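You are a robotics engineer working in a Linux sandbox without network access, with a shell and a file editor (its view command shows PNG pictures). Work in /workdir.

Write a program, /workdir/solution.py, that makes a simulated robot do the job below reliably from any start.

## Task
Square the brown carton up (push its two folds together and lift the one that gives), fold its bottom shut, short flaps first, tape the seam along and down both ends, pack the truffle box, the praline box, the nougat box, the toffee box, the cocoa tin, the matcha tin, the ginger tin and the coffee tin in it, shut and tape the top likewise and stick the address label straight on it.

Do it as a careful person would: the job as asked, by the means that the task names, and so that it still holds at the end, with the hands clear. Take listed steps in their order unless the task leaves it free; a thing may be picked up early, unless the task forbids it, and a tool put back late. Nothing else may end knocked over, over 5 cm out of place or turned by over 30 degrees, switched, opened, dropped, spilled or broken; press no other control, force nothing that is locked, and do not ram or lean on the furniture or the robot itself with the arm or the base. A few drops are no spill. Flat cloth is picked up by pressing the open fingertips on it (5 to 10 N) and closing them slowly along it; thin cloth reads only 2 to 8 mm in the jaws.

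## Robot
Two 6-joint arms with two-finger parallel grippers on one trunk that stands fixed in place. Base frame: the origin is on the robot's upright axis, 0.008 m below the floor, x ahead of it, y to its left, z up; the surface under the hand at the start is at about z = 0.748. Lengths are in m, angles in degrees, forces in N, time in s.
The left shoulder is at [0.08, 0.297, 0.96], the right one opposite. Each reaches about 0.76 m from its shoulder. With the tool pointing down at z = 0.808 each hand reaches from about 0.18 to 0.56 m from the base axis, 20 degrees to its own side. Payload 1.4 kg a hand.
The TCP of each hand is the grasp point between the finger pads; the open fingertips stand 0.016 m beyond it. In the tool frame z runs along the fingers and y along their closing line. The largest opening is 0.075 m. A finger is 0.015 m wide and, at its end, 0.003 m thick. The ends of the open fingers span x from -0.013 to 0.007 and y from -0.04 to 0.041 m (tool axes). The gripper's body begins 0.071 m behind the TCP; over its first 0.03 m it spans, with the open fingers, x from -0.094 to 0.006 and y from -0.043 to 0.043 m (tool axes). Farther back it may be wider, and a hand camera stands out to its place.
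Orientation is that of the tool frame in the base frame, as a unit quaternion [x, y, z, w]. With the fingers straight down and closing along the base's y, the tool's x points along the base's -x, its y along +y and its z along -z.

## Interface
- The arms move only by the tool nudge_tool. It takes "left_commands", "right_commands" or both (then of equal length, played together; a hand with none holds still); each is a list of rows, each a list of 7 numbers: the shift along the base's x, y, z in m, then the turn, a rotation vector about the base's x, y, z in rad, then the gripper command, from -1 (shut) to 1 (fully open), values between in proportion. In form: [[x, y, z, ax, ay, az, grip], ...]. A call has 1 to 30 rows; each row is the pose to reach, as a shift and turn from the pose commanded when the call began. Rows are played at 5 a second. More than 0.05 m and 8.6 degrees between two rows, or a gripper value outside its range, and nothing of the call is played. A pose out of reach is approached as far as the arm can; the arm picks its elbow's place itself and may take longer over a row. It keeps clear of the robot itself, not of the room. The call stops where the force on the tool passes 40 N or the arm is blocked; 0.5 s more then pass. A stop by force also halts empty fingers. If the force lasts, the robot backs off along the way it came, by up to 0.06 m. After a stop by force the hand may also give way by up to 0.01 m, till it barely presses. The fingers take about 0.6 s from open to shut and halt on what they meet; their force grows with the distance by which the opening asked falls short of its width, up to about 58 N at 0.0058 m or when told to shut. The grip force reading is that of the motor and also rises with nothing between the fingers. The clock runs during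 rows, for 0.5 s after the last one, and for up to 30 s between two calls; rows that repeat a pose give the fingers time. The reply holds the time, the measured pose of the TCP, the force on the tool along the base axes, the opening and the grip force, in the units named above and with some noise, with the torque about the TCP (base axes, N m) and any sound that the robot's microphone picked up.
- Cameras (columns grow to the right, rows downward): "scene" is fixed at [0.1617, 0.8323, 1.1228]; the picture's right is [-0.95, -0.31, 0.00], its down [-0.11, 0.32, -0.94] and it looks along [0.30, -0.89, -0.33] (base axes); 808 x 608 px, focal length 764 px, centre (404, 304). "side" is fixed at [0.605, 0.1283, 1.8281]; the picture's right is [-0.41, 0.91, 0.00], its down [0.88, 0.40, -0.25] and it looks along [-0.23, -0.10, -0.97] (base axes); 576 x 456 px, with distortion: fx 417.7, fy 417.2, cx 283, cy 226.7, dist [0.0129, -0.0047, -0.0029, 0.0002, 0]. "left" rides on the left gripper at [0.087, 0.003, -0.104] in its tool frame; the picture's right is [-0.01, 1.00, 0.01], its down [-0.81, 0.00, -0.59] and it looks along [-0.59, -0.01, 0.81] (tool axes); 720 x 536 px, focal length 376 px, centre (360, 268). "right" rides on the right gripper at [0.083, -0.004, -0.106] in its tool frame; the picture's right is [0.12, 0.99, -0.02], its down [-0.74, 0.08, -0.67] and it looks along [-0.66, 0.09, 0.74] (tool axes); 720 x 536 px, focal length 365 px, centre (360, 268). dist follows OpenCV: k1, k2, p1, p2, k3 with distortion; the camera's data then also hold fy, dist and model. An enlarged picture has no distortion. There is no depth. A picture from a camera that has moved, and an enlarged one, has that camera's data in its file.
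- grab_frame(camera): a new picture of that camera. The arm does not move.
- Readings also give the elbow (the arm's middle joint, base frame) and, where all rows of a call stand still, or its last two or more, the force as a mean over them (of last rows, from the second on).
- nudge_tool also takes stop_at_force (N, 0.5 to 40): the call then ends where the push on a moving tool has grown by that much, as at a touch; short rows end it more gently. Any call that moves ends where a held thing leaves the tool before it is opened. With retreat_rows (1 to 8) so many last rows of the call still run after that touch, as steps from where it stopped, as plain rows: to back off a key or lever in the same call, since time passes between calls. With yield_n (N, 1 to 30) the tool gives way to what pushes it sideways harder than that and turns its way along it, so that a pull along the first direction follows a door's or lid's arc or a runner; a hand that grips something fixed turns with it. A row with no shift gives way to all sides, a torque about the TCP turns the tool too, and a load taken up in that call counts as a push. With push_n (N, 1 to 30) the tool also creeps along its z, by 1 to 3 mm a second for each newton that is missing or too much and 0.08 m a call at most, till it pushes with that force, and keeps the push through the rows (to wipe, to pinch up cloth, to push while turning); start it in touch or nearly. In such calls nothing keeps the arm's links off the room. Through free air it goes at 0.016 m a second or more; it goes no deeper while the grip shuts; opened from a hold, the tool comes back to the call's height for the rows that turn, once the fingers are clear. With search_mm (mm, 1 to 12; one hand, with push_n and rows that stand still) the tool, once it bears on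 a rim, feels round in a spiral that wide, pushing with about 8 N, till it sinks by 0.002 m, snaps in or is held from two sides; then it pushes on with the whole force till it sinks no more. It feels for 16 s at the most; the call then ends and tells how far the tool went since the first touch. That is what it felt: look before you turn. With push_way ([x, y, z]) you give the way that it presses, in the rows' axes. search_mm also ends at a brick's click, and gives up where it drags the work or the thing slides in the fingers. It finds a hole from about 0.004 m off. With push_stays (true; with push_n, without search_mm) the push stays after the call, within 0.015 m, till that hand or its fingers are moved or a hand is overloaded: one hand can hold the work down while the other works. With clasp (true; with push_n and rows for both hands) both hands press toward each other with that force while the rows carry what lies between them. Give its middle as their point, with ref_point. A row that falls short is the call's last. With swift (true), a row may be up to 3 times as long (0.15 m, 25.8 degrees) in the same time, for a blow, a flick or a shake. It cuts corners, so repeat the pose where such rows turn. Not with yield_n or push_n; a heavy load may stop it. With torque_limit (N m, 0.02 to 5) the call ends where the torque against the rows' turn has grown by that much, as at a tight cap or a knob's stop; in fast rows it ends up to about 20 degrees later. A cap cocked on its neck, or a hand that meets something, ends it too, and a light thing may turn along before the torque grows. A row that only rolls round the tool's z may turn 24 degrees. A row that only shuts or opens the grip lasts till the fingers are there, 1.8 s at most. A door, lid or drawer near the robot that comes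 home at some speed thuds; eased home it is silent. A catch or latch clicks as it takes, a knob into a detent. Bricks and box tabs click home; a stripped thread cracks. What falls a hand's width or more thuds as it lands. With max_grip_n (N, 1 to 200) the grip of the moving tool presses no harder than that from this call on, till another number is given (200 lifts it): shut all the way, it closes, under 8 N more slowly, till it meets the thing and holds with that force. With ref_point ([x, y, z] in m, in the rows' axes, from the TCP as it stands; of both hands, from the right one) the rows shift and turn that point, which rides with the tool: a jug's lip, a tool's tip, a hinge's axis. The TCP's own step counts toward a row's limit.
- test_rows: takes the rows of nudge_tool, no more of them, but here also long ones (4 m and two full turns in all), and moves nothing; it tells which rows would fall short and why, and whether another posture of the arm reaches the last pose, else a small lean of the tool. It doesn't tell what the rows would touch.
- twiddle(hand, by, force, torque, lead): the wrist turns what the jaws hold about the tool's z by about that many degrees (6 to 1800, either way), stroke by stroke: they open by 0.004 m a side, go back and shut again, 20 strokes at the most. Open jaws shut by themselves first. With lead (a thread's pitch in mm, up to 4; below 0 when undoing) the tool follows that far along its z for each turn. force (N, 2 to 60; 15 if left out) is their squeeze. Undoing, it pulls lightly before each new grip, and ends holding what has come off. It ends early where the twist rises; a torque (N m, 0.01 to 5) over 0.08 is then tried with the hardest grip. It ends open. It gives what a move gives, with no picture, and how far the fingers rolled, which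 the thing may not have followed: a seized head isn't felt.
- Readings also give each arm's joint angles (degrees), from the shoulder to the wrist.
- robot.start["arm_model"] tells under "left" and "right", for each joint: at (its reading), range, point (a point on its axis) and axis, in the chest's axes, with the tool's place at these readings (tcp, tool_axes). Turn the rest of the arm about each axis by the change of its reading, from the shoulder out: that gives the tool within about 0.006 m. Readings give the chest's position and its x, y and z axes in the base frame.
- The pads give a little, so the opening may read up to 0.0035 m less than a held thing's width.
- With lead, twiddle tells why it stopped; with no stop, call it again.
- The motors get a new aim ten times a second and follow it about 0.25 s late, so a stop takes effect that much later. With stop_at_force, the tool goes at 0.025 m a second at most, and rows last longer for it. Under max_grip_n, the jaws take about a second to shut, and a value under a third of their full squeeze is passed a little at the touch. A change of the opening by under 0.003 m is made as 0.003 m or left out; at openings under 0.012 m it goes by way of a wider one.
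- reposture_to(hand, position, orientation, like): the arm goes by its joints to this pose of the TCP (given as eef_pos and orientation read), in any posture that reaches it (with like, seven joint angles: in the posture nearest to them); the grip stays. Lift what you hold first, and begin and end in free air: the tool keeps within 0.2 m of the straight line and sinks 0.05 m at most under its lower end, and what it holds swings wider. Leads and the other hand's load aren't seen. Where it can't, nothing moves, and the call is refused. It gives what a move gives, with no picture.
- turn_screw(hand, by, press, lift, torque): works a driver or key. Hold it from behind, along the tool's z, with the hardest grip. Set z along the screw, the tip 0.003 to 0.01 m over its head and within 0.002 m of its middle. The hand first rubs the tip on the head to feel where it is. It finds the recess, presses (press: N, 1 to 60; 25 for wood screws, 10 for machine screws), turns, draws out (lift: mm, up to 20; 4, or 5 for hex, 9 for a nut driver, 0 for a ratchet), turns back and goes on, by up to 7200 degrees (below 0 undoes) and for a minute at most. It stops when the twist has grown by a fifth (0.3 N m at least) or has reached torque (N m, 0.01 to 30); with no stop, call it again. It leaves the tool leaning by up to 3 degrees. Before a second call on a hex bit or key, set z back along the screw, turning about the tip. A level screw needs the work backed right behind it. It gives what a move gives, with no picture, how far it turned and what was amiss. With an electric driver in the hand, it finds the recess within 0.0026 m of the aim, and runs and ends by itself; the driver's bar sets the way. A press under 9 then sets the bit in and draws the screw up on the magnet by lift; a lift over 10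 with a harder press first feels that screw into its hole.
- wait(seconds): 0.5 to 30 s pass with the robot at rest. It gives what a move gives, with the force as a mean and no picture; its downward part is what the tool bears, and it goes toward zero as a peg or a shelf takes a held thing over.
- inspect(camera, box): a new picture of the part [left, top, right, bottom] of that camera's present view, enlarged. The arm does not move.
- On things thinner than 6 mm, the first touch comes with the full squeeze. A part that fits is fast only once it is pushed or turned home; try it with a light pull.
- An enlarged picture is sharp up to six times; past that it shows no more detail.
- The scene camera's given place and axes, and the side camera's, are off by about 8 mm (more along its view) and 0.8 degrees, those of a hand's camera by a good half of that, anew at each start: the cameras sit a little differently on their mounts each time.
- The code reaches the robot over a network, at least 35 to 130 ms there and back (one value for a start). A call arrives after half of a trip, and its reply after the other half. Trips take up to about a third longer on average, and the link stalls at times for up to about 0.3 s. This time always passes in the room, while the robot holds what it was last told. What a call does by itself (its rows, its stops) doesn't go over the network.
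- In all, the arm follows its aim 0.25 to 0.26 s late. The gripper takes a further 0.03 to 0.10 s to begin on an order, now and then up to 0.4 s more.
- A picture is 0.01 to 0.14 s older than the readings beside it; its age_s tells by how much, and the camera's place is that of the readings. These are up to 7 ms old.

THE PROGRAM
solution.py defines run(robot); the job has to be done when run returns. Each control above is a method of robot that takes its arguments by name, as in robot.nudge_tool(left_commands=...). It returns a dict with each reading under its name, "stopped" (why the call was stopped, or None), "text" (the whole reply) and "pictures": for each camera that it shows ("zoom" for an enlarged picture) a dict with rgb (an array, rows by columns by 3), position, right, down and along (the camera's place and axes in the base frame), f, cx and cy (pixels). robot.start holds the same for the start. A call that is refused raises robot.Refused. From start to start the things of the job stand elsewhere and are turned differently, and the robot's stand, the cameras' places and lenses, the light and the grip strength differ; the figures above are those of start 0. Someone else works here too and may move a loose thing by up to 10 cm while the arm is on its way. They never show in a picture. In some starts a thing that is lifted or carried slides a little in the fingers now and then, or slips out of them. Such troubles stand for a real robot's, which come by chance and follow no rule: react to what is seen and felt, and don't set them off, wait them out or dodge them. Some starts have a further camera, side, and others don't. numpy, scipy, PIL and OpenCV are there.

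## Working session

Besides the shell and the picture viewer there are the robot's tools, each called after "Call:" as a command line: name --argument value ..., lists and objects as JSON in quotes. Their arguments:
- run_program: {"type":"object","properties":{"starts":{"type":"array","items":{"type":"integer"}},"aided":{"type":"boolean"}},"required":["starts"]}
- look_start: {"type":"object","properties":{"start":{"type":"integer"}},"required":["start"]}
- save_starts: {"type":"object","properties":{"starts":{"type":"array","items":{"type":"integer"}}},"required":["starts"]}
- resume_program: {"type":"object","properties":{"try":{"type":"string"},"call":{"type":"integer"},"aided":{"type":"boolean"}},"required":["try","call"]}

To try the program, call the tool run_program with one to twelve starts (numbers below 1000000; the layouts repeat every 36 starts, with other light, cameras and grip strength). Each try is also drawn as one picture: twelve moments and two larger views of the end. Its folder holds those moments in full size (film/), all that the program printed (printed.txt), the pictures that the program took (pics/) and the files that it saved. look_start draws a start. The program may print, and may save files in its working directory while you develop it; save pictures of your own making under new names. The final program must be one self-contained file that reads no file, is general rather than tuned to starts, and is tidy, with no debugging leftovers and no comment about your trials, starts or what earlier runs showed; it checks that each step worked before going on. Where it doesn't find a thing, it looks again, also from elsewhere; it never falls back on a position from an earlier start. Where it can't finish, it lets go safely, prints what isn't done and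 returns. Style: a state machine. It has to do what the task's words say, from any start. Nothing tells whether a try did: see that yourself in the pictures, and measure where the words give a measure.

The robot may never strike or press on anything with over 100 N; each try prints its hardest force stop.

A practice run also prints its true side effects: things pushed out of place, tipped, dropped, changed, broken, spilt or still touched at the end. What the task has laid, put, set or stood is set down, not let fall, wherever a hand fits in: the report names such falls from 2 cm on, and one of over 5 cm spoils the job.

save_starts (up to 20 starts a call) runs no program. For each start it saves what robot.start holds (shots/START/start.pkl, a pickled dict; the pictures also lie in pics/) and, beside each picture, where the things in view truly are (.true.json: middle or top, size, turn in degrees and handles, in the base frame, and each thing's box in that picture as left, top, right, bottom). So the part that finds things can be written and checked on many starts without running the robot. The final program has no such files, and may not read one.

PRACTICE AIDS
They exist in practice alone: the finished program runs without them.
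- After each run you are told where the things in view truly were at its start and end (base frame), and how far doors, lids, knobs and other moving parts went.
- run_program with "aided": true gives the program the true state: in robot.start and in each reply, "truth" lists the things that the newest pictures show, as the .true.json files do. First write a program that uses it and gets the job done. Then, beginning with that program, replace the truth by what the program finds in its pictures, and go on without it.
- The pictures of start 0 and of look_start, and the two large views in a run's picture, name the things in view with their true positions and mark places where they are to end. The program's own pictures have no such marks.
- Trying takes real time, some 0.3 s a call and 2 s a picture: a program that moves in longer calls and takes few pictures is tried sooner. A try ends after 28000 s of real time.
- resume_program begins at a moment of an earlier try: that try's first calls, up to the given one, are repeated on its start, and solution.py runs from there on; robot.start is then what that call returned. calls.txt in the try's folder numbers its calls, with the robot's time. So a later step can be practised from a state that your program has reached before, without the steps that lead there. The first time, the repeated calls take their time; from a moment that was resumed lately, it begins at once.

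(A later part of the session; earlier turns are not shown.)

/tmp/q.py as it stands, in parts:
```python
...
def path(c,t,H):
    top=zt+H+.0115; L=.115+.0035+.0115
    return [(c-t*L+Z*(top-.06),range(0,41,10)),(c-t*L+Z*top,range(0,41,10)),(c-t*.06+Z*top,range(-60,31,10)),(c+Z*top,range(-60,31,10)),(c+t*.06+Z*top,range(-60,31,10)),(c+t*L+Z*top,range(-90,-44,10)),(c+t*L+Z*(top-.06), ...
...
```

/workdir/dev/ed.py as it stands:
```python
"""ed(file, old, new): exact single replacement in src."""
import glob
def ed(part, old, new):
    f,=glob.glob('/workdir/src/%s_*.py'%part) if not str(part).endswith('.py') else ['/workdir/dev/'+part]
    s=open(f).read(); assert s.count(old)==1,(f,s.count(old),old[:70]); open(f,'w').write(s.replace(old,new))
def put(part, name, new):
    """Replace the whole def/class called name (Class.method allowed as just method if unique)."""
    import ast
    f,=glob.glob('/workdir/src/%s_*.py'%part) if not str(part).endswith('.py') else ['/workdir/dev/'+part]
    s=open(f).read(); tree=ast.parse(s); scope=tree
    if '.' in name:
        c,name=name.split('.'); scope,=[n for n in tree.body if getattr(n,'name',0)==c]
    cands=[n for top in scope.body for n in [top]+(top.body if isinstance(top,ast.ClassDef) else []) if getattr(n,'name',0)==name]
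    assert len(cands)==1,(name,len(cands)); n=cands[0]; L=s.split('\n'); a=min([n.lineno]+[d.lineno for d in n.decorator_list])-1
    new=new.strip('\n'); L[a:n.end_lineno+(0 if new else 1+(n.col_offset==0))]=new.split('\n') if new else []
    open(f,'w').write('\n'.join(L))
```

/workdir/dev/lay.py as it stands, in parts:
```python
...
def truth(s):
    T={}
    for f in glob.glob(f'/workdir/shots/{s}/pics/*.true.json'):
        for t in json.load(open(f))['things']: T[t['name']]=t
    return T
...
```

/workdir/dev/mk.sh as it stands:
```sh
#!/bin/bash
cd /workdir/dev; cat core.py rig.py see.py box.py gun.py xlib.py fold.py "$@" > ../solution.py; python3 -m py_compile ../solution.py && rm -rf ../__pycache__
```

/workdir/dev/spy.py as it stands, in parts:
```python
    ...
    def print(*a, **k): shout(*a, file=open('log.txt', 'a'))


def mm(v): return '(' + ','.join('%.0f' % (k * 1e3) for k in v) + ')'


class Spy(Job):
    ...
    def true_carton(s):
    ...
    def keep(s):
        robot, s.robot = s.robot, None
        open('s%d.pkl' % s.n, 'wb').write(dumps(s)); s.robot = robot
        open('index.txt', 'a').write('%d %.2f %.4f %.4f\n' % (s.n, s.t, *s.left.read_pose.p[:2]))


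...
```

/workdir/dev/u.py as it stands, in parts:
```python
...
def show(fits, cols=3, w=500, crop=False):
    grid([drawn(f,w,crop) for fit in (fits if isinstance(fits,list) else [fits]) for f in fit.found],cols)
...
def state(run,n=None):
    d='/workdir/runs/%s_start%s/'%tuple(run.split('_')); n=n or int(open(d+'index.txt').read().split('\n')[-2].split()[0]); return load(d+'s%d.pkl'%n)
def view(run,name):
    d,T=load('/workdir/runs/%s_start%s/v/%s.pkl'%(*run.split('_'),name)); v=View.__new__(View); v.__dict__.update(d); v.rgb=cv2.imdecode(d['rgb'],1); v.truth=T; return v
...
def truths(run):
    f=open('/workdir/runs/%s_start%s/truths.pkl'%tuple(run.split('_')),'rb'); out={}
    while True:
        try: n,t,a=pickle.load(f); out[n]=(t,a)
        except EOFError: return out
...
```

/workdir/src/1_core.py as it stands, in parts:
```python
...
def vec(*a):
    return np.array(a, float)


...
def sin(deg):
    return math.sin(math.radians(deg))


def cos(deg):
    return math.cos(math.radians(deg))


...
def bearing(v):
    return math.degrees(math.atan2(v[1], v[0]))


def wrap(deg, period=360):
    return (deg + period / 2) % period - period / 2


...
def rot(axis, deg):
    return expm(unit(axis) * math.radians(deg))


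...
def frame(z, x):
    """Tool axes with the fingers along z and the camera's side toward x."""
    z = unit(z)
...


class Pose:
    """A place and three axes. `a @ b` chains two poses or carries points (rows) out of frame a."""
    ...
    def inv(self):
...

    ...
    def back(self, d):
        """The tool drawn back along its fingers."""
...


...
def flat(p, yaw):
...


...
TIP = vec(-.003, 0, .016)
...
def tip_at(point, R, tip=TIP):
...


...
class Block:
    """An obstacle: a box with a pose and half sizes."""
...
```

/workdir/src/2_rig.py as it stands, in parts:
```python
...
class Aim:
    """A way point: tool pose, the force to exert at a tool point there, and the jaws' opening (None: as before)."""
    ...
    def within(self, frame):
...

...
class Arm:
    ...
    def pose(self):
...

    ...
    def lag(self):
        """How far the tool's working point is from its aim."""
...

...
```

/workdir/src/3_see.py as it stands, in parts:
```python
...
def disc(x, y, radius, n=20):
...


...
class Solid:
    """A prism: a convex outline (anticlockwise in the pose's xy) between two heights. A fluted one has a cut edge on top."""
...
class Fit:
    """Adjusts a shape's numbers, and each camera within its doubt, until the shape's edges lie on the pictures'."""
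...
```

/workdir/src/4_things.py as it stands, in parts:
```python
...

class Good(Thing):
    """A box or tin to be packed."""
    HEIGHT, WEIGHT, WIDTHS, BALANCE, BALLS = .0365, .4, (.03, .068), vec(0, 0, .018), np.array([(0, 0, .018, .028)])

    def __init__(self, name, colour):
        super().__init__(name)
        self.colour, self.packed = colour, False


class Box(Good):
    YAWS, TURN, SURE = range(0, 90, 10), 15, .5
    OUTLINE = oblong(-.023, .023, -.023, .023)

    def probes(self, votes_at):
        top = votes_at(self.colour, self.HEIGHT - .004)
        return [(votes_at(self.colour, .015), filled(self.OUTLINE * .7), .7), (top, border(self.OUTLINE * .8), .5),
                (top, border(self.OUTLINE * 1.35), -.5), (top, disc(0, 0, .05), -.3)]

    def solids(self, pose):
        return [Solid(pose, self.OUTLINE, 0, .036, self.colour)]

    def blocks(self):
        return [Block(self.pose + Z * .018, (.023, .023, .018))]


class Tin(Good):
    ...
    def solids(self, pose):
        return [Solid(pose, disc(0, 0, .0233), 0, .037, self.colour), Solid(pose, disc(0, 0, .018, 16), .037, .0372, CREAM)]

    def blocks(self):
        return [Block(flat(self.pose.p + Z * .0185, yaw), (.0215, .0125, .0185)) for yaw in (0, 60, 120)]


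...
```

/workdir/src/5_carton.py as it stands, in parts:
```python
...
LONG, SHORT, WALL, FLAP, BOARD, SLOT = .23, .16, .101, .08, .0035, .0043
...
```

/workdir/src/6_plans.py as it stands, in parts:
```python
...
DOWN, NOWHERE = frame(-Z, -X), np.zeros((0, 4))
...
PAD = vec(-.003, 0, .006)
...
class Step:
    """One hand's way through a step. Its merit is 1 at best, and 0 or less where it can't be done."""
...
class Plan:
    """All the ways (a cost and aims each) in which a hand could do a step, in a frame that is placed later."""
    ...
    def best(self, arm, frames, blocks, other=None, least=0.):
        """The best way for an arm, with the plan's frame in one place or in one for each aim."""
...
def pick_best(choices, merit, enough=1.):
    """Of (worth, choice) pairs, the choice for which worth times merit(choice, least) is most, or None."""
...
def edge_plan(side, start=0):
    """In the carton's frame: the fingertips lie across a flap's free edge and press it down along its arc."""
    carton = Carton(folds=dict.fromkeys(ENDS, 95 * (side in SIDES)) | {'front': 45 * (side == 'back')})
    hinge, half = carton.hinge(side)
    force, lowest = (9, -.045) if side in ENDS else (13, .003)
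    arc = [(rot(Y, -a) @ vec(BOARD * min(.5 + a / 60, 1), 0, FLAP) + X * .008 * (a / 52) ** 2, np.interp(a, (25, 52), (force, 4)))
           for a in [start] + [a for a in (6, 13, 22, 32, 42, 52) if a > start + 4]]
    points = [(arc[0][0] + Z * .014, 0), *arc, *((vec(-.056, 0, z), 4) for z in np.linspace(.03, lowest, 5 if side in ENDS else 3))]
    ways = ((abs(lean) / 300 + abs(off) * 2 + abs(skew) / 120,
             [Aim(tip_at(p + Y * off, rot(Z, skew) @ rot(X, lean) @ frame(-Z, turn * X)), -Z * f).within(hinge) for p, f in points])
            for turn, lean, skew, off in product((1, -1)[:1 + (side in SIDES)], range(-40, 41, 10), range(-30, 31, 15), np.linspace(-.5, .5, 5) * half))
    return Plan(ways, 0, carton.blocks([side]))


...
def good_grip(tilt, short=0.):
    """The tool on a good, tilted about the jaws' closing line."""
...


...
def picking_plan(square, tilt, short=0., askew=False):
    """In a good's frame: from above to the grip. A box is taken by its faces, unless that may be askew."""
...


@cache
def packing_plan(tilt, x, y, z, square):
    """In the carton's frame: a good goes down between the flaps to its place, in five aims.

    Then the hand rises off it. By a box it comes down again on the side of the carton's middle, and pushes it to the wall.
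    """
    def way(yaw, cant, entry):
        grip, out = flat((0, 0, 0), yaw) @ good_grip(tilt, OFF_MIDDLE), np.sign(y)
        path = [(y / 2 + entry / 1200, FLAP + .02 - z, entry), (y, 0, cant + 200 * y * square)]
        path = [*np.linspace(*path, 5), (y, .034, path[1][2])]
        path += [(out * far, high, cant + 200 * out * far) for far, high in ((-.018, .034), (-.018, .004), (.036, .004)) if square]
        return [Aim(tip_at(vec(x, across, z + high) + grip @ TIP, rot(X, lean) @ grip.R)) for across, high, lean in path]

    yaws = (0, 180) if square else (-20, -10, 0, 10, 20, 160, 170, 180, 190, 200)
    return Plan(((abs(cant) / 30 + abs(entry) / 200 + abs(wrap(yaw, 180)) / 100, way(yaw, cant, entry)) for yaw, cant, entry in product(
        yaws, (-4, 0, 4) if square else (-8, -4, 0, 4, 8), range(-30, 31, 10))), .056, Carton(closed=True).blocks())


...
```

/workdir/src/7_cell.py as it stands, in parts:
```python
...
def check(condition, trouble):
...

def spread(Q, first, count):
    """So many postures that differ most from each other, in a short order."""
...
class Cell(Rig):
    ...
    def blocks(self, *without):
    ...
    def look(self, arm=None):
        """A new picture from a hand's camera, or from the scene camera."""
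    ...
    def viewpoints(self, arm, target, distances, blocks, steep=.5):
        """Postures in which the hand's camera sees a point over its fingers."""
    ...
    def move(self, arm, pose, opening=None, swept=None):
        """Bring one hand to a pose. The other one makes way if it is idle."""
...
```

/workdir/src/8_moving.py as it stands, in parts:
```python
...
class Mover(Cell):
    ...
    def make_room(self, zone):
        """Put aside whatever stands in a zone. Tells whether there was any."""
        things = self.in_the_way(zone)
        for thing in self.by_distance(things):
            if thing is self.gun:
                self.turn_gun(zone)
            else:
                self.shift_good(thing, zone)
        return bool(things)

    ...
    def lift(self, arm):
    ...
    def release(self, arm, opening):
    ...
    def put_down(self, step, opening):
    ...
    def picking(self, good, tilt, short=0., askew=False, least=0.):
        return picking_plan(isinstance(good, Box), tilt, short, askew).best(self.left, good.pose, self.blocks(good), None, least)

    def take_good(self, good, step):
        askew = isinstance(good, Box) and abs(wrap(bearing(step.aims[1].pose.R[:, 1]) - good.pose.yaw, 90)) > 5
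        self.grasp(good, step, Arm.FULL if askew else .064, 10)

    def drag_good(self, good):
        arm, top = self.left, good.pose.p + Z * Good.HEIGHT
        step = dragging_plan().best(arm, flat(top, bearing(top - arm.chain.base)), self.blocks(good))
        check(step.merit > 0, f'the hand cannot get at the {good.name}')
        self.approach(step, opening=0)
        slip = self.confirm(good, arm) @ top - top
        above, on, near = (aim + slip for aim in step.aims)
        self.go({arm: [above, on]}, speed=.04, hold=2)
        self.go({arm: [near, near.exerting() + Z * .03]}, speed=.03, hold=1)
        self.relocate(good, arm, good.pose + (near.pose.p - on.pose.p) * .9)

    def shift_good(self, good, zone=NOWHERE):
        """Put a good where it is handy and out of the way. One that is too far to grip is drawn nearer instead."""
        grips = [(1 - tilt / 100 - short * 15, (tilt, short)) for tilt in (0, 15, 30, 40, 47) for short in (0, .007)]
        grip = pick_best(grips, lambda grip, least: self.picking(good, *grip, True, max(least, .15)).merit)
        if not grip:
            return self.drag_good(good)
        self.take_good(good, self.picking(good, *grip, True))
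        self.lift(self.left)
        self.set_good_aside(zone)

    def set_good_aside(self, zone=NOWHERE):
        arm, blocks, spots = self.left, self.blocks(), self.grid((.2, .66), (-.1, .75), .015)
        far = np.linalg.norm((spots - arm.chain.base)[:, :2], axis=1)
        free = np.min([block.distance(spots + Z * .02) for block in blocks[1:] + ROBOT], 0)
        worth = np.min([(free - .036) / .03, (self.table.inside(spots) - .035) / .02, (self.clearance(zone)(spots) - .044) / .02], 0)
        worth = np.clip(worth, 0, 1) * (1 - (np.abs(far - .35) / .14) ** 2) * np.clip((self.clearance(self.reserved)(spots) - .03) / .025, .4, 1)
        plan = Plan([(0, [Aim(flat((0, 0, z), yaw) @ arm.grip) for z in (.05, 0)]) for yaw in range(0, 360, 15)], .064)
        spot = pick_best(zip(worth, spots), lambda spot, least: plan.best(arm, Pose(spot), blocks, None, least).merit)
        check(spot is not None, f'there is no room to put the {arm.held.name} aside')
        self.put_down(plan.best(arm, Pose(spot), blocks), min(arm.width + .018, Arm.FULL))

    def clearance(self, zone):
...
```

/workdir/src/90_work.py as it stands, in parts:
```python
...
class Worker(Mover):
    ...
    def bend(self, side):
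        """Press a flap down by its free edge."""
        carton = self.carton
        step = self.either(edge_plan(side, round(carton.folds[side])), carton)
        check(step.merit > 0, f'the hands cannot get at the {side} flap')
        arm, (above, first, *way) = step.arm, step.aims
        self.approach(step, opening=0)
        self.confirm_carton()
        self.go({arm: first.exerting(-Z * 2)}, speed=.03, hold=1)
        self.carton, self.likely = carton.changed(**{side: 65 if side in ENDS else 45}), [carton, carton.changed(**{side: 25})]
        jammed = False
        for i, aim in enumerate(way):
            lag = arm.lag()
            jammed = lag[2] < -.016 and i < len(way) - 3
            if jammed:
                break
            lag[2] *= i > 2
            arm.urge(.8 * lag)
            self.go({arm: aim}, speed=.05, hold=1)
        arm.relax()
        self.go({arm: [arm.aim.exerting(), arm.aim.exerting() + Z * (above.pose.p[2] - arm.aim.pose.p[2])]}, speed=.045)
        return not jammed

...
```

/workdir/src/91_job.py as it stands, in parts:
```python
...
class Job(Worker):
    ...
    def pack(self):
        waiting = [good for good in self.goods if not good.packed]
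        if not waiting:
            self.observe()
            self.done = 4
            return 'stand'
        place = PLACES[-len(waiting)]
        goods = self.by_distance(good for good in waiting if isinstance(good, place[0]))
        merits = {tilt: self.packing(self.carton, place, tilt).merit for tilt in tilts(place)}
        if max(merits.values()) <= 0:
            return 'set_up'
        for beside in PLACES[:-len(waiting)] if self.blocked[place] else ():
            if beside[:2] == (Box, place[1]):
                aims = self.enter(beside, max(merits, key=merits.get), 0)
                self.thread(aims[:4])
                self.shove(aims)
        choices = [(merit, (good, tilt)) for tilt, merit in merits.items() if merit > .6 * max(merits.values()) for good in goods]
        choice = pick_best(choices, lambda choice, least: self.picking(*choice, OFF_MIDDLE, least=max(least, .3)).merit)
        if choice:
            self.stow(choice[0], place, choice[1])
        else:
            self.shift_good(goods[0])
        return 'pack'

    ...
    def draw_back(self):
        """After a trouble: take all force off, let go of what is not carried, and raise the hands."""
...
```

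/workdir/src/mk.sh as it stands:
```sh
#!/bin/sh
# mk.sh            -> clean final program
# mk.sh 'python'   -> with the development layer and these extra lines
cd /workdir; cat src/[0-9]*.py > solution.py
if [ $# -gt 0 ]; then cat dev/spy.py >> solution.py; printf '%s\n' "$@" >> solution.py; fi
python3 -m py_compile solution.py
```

```bash
cd /workdir; cat > dev/folds.sh <<'EOF'
#!/bin/sh
for d in /workdir/runs/$1_start*; do printf "%s: " ${d##*start}; grep -B1 "= fold -> fold" $d/log.txt | grep " see " | sed -E 's/.*T\(([-0-9]+,[-0-9]+).* f([-0-9\/]+)\??/\1 \2/; s/-0/0/g' | awk '{split($2,f,"/"); o=""; for(i=1;i<5;i++) if ((f[i]-p[i])^2>16 && f[i]>5) o=o substr("RLFB",i,1) f[i]; if (f[3]<p[3]-20) printf "@%s | ", q; for(i=1;i<5;i++) p[i]=f[i]; printf "%s ", (o==""?"-":o); q=$1} END {print "@" q}'; done
EOF
chmod +x dev/folds.sh; dev/folds.sh 073; dev/folds.sh 076; dev/q <<'EOF'
from u import *
import re
def bends(run,side):
    T=truths(run); job=state(run); L=[l.split() for l in open('/workdir/runs/%s_start%s/trace.txt'%tuple(run.split('_')))]
    seq=[]
    for l in L+[['#0','','']]:
        n=int(l[0][1:])
        if l[2]=='fold.bend':
            job.truth=T[n][0]; m,yaw,_,_,f,_=job.true_carton(); i=int(l[3][0]=='r'); C=flat(m+Z*WALL/2,yaw).inv(); p=C@job.arms[i].chain.pose(T[n][1][i][0])
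            seq.append((n,p,f,l[3][0]))
        elif seq:
            y=(seq[0][1]@TIP)[1]
            if (y>.06 if side=='back' else y<-.06):
                s=np.sign(y); p=seq[0][1]
                print(run,seq[0][0],seq[0][3],'x%.0f'%((p@TIP)[0]*1e3),'z',np.round(p.R[:2,2]*57).astype(int),'cam',np.round(p.R[:2,0]*(1,s),1),' '.join('%.0f:%.0f,%.0f'%(f[side],((p@TIP)[1]*s-.08+.08*sin(f[side]))*1e3,((p@TIP)[2]-.08*cos(f[side]))*1e3) for n,p,f,_ in seq[:-1]))
            seq=[]
for run in ('076_2','076_4','076_10','076_15','073_0'): bends(run,'back')
for run in ('076_2','076_4','076_10'): bends(run,'front')
import inspect; open('u.py','a').write(inspect.getsource(bends))
EOF
```

```text
0: R59 - L65 R95 R88L86 F46 B36 - @428,-131 | R70 - L57 R92 L92 F49 - B49 - @450,-89
10: R63 L66 R99 L86 R92F46 B26 - B33 @438,-123
15: R65 L66 R101 R91L92 F46 B33 - @459,-144
2: R66 L66 R99 L93 R91F46 B28 B40 @441,-145
4: @
7: R76 R63L66 R48L73 R95 R89L94 L89F45 B45 @408,-144
10: R59 L65 R103 L95 R95F46 B46 @452,-137 | R67 L68 L73 R101 L97 F46 B46 @507,-117
15: R60 - L68 R102 R93L94 F46 - B45 @486,-118
2: R78 R64L66 R104 L94 L89F38 R94F48 B48 @467,-129 | R69 L69 R96 L93 F44 B10 - B46 @529,-125
4: R58 L65 R102 R94L91 F46 B47 @450,-127 | R66 L70 R80 L95 F21 F41 B48 @508,-139
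076_2 258 l x-1 z [37 -1] cam [-0. -1.] 1:2,3 5:-1,-2 12:-2,-2 17:-4,-1 40:-2,2 47:1,4 68:2,3 90:1,3 90:1,3
076_2 790 l x2 z [36  0] cam [-0. -1.] -2:-2,4 -2:-4,-2 3:-5,-2 24:-4,-1 12:-33,-24 9:-35,-24 9:-39,-23 9:-45,-26 9:-44,-24 12:-43,-22
076_2 811 l x2 z [37 -1] cam [-0. -1.] 11:-3,3 27:-1,-3 27:-1,-1 33:-2,0 13:-31,-20 16:-36,-21 21:-36,-19 26:-37,-19
076_2 831 l x2 z [36 -1] cam [-0. -1.] 14:2,4 34:3,-1 34:4,1 35:3,2 34:-0,3 63:3,3 79:6,3 90:8,3
076_4 275 l x2 z [37  0] cam [-0. -1.] 1:5,3 3:4,-3 9:3,-2 17:2,-2 35:3,-0 42:4,2 45:3,3 67:5,3 86:5,3 90:4,3
076_4 795 l x-2 z [36  0] cam [-0. -1.] -3:-1,3 -3:-3,-2 10:-3,-2 16:-3,-1 17:-3,-0 24:-5,1 44:-4,3 56:0,2 90:19,3 90:21,2
076_10 252 l x-2 z [37  0] cam [ 0. -1.] 1:5,1 1:2,-5 1:-7,-6 1:-17,-7 1:-25,-7 1:-49,-18 1:-51,-20 1:-64,-42 1:-72,-68 1:-74,-80
076_10 825 l x-0 z [36  0] cam [ 0. -1.] -3:4,2 -2:2,-4 5:2,-4 22:2,-3 33:2,-2 38:2,0 32:1,1 54:3,0 77:8,1 90:18,1
076_15 260 l x-3 z [36  0] cam [ 0. -1.] -5:5,-2 -4:3,-7 7:3,-7 20:3,-6 38:5,-4 41:7,-2 39:3,-2 52:6,-2 79:6,-2 90:5,-2
073_0 327 l x-1 z [37  0] cam [-0.  1.] 1:7,2 1:0,-3 1:-4,-3 1:-15,-4 1:-22,-4 1:-54,-19 1:-61,-30 1:-67,-42 1:-63,-45 1:-47,-61
073_0 815 l x-1 z [27  0] cam [0. 1.] -4:-1,1 -3:-3,-2 0:-3,-3 11:-4,-3 42:-0,0 71:4,2 78:19,-1 84:27,-1 88:29,0 90:31,0
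076_2 221 l x-60 z [29 -1] cam [-0.  1.] -0:2,5 2:-1,0 6:-1,0 14:-1,-0 44:1,3 59:3,4 50:3,5 60:3,4 72:4,4 72:4,3
076_2 770 r x5 z [20  0] cam [-0.  1.] -1:3,1 2:3,-2 6:2,-2 15:3,-1 30:2,-0 40:2,1 44:3,2 64:2,1 80:11,2 87:21,1
076_4 255 l x-57 z [29  0] cam [ 0. -1.] -5:4,4 -3:1,0 8:1,-0 20:1,0 44:5,2 43:5,3 43:2,3 66:5,3 83:6,4 90:5,3
076_4 758 r x2 z [19  0] cam [-0.  1.] -0:4,-1 1:4,-3 1:3,-3 3:2,-3 11:-7,-2 12:-14,-4 14:-16,-4 17:-15,-5 33:-51,-57 22:-3,-101
076_4 778 r x-4 z [19 -1] cam [-0.  1.] 22:11,-0 26:10,-2 48:6,-0 50:5,0 62:7,-0 75:24,-5 83:25,-3
076_10 232 l x-55 z [29  0] cam [-0. -1.] -5:1,3 -3:1,-2 6:0,-3 22:1,-2 30:1,-1 43:1,0 44:0,2 69:3,2 81:4,2 90:5,2
076_10 804 l x3 z [28  0] cam [-0. -1.] 1:2,3 2:1,-3 10:-0,-3 18:-0,-3 39:2,-1 41:2,1 42:-1,2 66:5,2 79:9,2 90:23,3
```

```bash
cd /workdir; dev/q <<'EOF'
from ed import *
ed(6,"[Aim(tip_at(p + Y * off, rot(Z, skew) @ rot(X, lean) @ frame(-Z, turn * X)), -Z * f).within(hinge) for p, f in points])",
 "[Aim(tip_at(p + vec(.005 * (turn < 0), off, 0), rot(Z, skew) @ rot(X, lean) @ frame(-Z, turn * X)), -Z * f).within(hinge)\n              for p, f in points])")
ed(90,"jammed = lag[2] < -.016 and i < len(way) - 3","jammed = lag[2] < (-.018 if i < len(way) - 3 else -.03)")
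EOF
dev/q <<'EOF'
from u import *
F=[]
def f_(run,n0,name,arm='l'):
    j=state(run,n0); t=next(g for g in j.goods if g.name.startswith(name))
    n=min(k for k in (int(os.path.basename(f)[:-5]) for f in glob.glob('/workdir/runs/%s_start%s/v/*%s.pkl'%(*run.split('_'),arm))) if k>n0)
    v=view(run,'%d%s'%(n,arm)); f=Fit(lambda x: t.solids(flat(x[:3], x[3])), [*t.pose.p, t.pose.yaw], (.01, .01, .0015, t.TURN), [v], step=6); F.append(f); print(n,f.share,f.count,f.x-[*t.pose.p,t.pose.yaw])
f_('077_15',348,'cocoa'); show(F,1,600)
T=truths('076_4'); last=None
for n in sorted(T):
    t=T[n][0]['toffee box']; s=mm(t['centre'])+' t%.0f'%t['tilt']
    if s!=last and 470<n<510: print(n,s); last=s
T=truths('077_15'); last=None
for n in sorted(T):
    t=T[n][0]['cocoa tin']; s=mm(t['centre'])+' t%.0f'%t['tilt']
    if s!=last and n<366: print(n,s); last=s
EOF
```

```text
353 0.0 0.0 [0. 0. 0. 0.]
471 (310,526,762) t0
476 (308,526,762) t0
477 (306,523,812) t1
478 (384,469,762) t0
505 (382,471,762) t0
506 (377,468,811) t1
507 (407,11,966) t11
508 (405,11,964) t10
335 (695,206,752) t0
349 (696,153,752) t0
```

```bash
cd /workdir; dev/q <<'EOF'
from ed import *
put(4,'Good','''
class Good(Thing):
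    """A box or tin to be packed. If it has fallen on its side, its lid faces along x."""
    HEIGHT, WEIGHT, WIDTHS, BALANCE, BALLS = .0365, .4, (.03, .068), vec(0, 0, .018), np.array([(0, 0, .018, .028)])
    ON_SIDE = Pose((-HEIGHT / 2, 0, .0232), rot(Y, 90))

    def __init__(self, name, colour):
        super().__init__(name)
        self.colour, self.packed, self.lying = colour, False, False

    @property
    def square(self):
        return self.lying or isinstance(self, Box)

    def body(self, pose):
        return pose @ self.ON_SIDE if self.lying else pose
''')
ed(4,"return [Solid(pose, self.OUTLINE, 0, .036, self.colour)]","return [Solid(self.body(pose), self.OUTLINE, 0, .036, self.colour)]")
ed(4,"return [Block(self.pose + Z * .018, (.023, .023, .018))]","return [Block(self.body(self.pose) @ Pose(Z * .018), (.023, .023, .018))]")
ed(4,"        return [Solid(pose, disc(0, 0, .0233), 0, .037, self.colour), Solid(pose,","        pose = self.body(pose)\n        return [Solid(pose, disc(0, 0, .0233), 0, .037, self.colour), Solid(pose,")
ed(4,"Block(flat(self.pose.p + Z * .0185, yaw), (.0215","Block(self.body(self.pose) @ flat(Z * .0185, yaw), (.0215")
ed(6,'''@cache
def packing_plan''','''@cache
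def righting_plan():
    """In a lying good's frame: the jaws take it aslant, from the side of its lid, so that they can stand it up."""
    grips = [Good.ON_SIDE @ good_grip(tilt, .006) @ tip_at(PAD, rot(Z, roll), PAD) for tilt, roll in ((50, 0), (40, 180))]
    return Plan(((0, [Aim(grip.back(.02) + Z * .04), Aim(grip)]) for grip in grips), .066)


@cache
def packing_plan''')
ed(8,"picking_plan(isinstance(good, Box), tilt","picking_plan(good.square, tilt")
ed(8,"askew = isinstance(good, Box) and abs","askew = good.square and abs")
put(8,'shift_good','''
    def shift_good(self, good, zone=NOWHERE):
        """Put a good where it is handy and out of the way, upright if that can be. One too far to grip is drawn nearer."""
        arm = self.left
        step = righting_plan().best(arm, good.pose, self.blocks(good), None, .2) if good.lying else Step()
        if step.merit > 0:
            self.take_good(good, step)
            arm.grip, good.lying = Good.ON_SIDE.inv() @ arm.grip, False
        else:
            grip = pick_best([(1 - tilt / 100 - short * 15, (tilt, short, not good.lying)) for tilt in (0, 15, 30, 40, 47) for short in (0, .007)],
                             lambda grip, least: self.picking(good, *grip, max(least, .15)).merit)
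            if not grip:
                return self.drag_good(good)
            self.take_good(good, self.picking(good, *grip))
        self.lift(arm)
        self.set_good_aside(zone)
''')
ed(8,'''        plan = Plan([(0, [Aim(flat((0, 0, z), yaw) @ arm.grip) for z in (.05, 0)]) for yaw in range(0, 360, 15)], .064)
        spot = pick_best(zip(worth, spots), lambda spot, least: plan.best(arm, Pose(spot), blocks, None, least).merit)
        check(spot is not None, f'there is no room to put the {arm.held.name} aside')
        self.put_down(plan.best(arm, Pose(spot), blocks), min(arm.width + .018, Arm.FULL))
''','''        plan = Plan([(arm.held.lying * abs(wrap(yaw, 180)) / 40, [Aim(flat(Z * z, yaw) @ arm.grip) for z in (.05, 0)])
                     for yaw in range(0, 360, 15)], .064)
        spot = pick_best([(w, flat(spot, bearing(spot - arm.chain.base))) for w, spot in zip(worth, spots) if w > 0],
                         lambda spot, least: plan.best(arm, spot, blocks, None, least).merit)
        check(spot, f'there is no room to put the {arm.held.name} aside')
        self.put_down(plan.best(arm, spot, blocks), min(arm.width + .018, Arm.FULL))
''')
ed(8,"arm, top = self.left, good.pose.p + Z * Good.HEIGHT","arm, top = self.left, good.pose.p + Z * (2 * Good.ON_SIDE.p[2] if good.lying else Good.HEIGHT)")
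ed(91,"if merit > .6 * max(merits.values()) for good in goods]","if merit > .6 * max(merits.values())\n                   for good in goods if not good.lying]")
EOF
cat > /tmp/hook.py <<'EOF'
RESUME=420
def HOOK(j):
    for g in j.goods: g.lying=False
    arm=j.left
    for name,tilt in (('cocoa tin',48),('matcha tin',-40),('truffle box',48),('toffee box',-40)):
        g=next(g for g in j.goods if g.name==name)
        st=j.picking(g,tilt,.006*np.sign(tilt)); print(name,st.merit)
        if st.merit<=0: continue
        try:
            j.take_good(g,st); j.lift(arm)
            arm.grip,g.lying=Good.ON_SIDE@flat((0,0,0),180*(tilt<0))@arm.grip,True
            j.set_good_aside()
        except Trouble as t:
            print(t); j.draw_back(); arm.held and j.release(arm,.07)
        print(name,mm(g.pose.p),g.pose.yaw,j.truth[name])
    for q in spread(j.viewpoints(arm,vec(.42,.36,j.table.z),(.32,.4),j.blocks()),arm.q,5):
        j.move(arm,arm.chain.pose(q),Arm.FULL); j.look(arm)
    j.look(); j.keep(); j.state=None
EOF
src/mk.sh "$(cat /tmp/hook.py)"
```

```text
(no output)
```

Call:
resume_program --try "077_start15" --call 420 --aided true

```text
start 15: the program crashed; ended at 689 s after 0 calls; force stops 0; side effects: none; picture: runs/078_start15/film.png
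truly, at the start (base frame, m): brown carton middle [0.489, 0.029, 0.735], turned -80.0 degrees; truffle box middle [0.711, 0.058, 0.752], turned 112.0 degrees; brown carton inside top [0.445, 0.021, 0.817], turned -80.0 degrees; praline box middle [0.601, 0.381, 0.752], turned 154.0 degrees; nougat box middle [0.51, 0.219, 0.752], turned -12.0 degrees; toffee box middle [0.386, 0.269, 0.752], turned -41.0 degrees; cocoa tin middle [0.695, 0.206, 0.752], turned -115.0 degrees; matcha tin middle [0.776, 0.199, 0.752], turned 170.0 degrees; ginger tin middle [0.421, 0.415, 0.752], turned -55.0 degrees; coffee tin middle [0.481, 0.341, 0.752], turned 147.0 degrees; address label middle [0.571, -0.491, 0.809], turned -83.0 degrees; brown carton front bottom flap middle [0.399, 0.013, 0.735], turned to 0.0 degrees (shut 90.0, open 0.0); brown carton left bottom flap middle [0.397, 0.048, 0.742], turned to 0.0 degrees (shut 90.0, open 0.0); brown carton back bottom flap middle [0.428, -0.144, 0.745], turned to 0.0 degrees (shut 90.0, open 0.0); brown carton right bottom flap middle [0.438, -0.178, 0.738], turned to -0.0 degrees (shut 90.0, open 0.0); brown carton left wall middle [0.483, 0.064, 0.742], turned to 2.0 degrees (shut 90.0, open 0.0)
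truly, at the end (base frame, m): brown carton middle [0.418, -0.175, 0.865], turned -47.0 degrees; truffle box middle [0.637, 0.181, 0.752], turned 115.0 degrees; brown carton inside top [0.477, -0.119, 0.91], turned -47.0 degrees; praline box middle [0.339, 0.364, 0.752], turned 89.0 degrees; nougat box middle [0.356, 0.484, 0.752], turned -91.0 degrees; toffee box middle [0.386, 0.269, 0.752], turned -41.0 degrees; cocoa tin middle [0.445, 0.498, 0.752], turned -114.0 degrees; matcha tin middle [0.776, 0.199, 0.752], turned 170.0 degrees; ginger tin middle [0.421, 0.415, 0.752], turned -55.0 degrees; coffee tin middle [0.481, 0.341, 0.752], turned 146.0 degrees; address label middle [0.571, -0.491, 0.809], turned -83.0 degrees; brown carton front bottom flap middle [0.447, -0.147, 0.916], turned to 90.3 degrees (shut 90.0, open 0.0); brown carton left bottom flap middle [0.427, -0.067, 0.911], turned to 91.7 degrees (shut 90.0, open 0.0); brown carton right bottom flap middle [0.533, -0.177, 0.91], turned to 92.7 degrees (shut 90.0, open 0.0); brown carton back bottom flap middle [0.512, -0.096, 0.916], turned to 90.2 degrees (shut 90.0, open 0.0); brown carton left wall middle [0.4, -0.036, 0.865], turned to 87.6 degrees (shut 90.0, open 0.0)
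truly, parts that move: brown carton front bottom flap turns from 90 (shut) to 0 (open) degrees: 0 at the start, 0 to 90.3 on the way, 90.3 at the end; brown carton left bottom flap turns from 90 (shut) to 0 (open) degrees: 0 at the start, 0 to 91.7 on the way, 91.7 at the end; brown carton back bottom flap turns from 90 (shut) to 0 (open) degrees: 0 at the start, 0 to 90.2 on the way, 90.2 at the end; brown carton right bottom flap turns from 90 (shut) to 0 (open) degrees: -0 at the start, -0 to 92.7 on the way, 92.7 at the end; brown carton left wall turns from 90 (shut) to 0 (open) degrees: 2 at the start, 2 to 87.6 on the way, 87.6 at the end; brown carton right wall turns from 90 (shut) to 0 (open) degrees: 87.6 at the start, 87.6 to 87.6 on the way, 87.6 at the end; brown carton right top flap turns from 90 (shut) to 0 (open) degrees: 0.6 at the start, 0.6 to 0.6 on the way, 0.6 at the end; brown carton back wall turns from 90 (shut) to 0 (open) degrees: 92.4 at the start, 92.4 to 92.4 on the way, 92.4 at the end
Traceback (most recent call last):
  File "solution.py", line 2873, in run
    job = resumed(robot) if robot.start['time'] > 1 else Spy(robot)
          ~~~~~~~^^^^^^^
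  File "solution.py", line 2869, in resumed
    raise Exception('no state')
Exception: no state
```

```bash
cd /workdir; wc src/*; cat src/mk.sh; cat /tmp/hook.py; tail -5 runs/077_start15/calls.txt; ls runs | tail -12
```

```text
   311   1673  12662 src/1_core.py
   282   1595  13894 src/2_rig.py
   297   2036  16380 src/3_see.py
   169    981   7750 src/4_things.py
    80    502   3782 src/5_carton.py
   330   2535  16747 src/6_plans.py
   210   1390  11822 src/7_cell.py
   330   2206  18726 src/8_moving.py
   438   2943  25403 src/90_work.py
   262   1100  11173 src/91_job.py
     6     46    293 src/mk.sh
  2715  17007 138632 total
#!/bin/sh
# mk.sh            -> clean final program
# mk.sh 'python'   -> with the development layer and these extra lines
cd /workdir; cat src/[0-9]*.py > solution.py
if [ $# -gt 0 ]; then cat dev/spy.py >> solution.py; printf '%s\n' "$@" >> solution.py; fi
python3 -m py_compile solution.py
RESUME=420
def HOOK(j):
    for g in j.goods: g.lying=False
    arm=j.left
    for name,tilt in (('cocoa tin',48),('matcha tin',-40),('truffle box',48),('toffee box',-40)):
        g=next(g for g in j.goods if g.name==name)
        st=j.picking(g,tilt,.006*np.sign(tilt)); print(name,st.merit)
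        if st.merit<=0: continue
        try:
            j.take_good(g,st); j.lift(arm)
            arm.grip,g.lying=Good.ON_SIDE@flat((0,0,0),180*(tilt<0))@arm.grip,True
            j.set_good_aside()
        except Trouble as t:
            print(t); j.draw_back(); arm.held and j.release(arm,.07)
        print(name,mm(g.pose.p),g.pose.yaw,j.truth[name])
    for q in spread(j.viewpoints(arm,vec(.42,.36,j.table.z),(.32,.4),j.blocks()),arm.q,5):
        j.move(arm,arm.chain.pose(q),Arm.FULL); j.look(arm)
    j.look(); j.keep(); j.state=None
416 689.7 s nudge_tool
417 690.8 s nudge_tool
418 691.8 s nudge_tool
419 693.2 s nudge_tool
420 695.0 s nudge_tool
073_start15
073_start2
073_start4
073_start7
074_start0
075_start0
076_start10
076_start15
076_start2
076_start4
077_start15
078_start15
```

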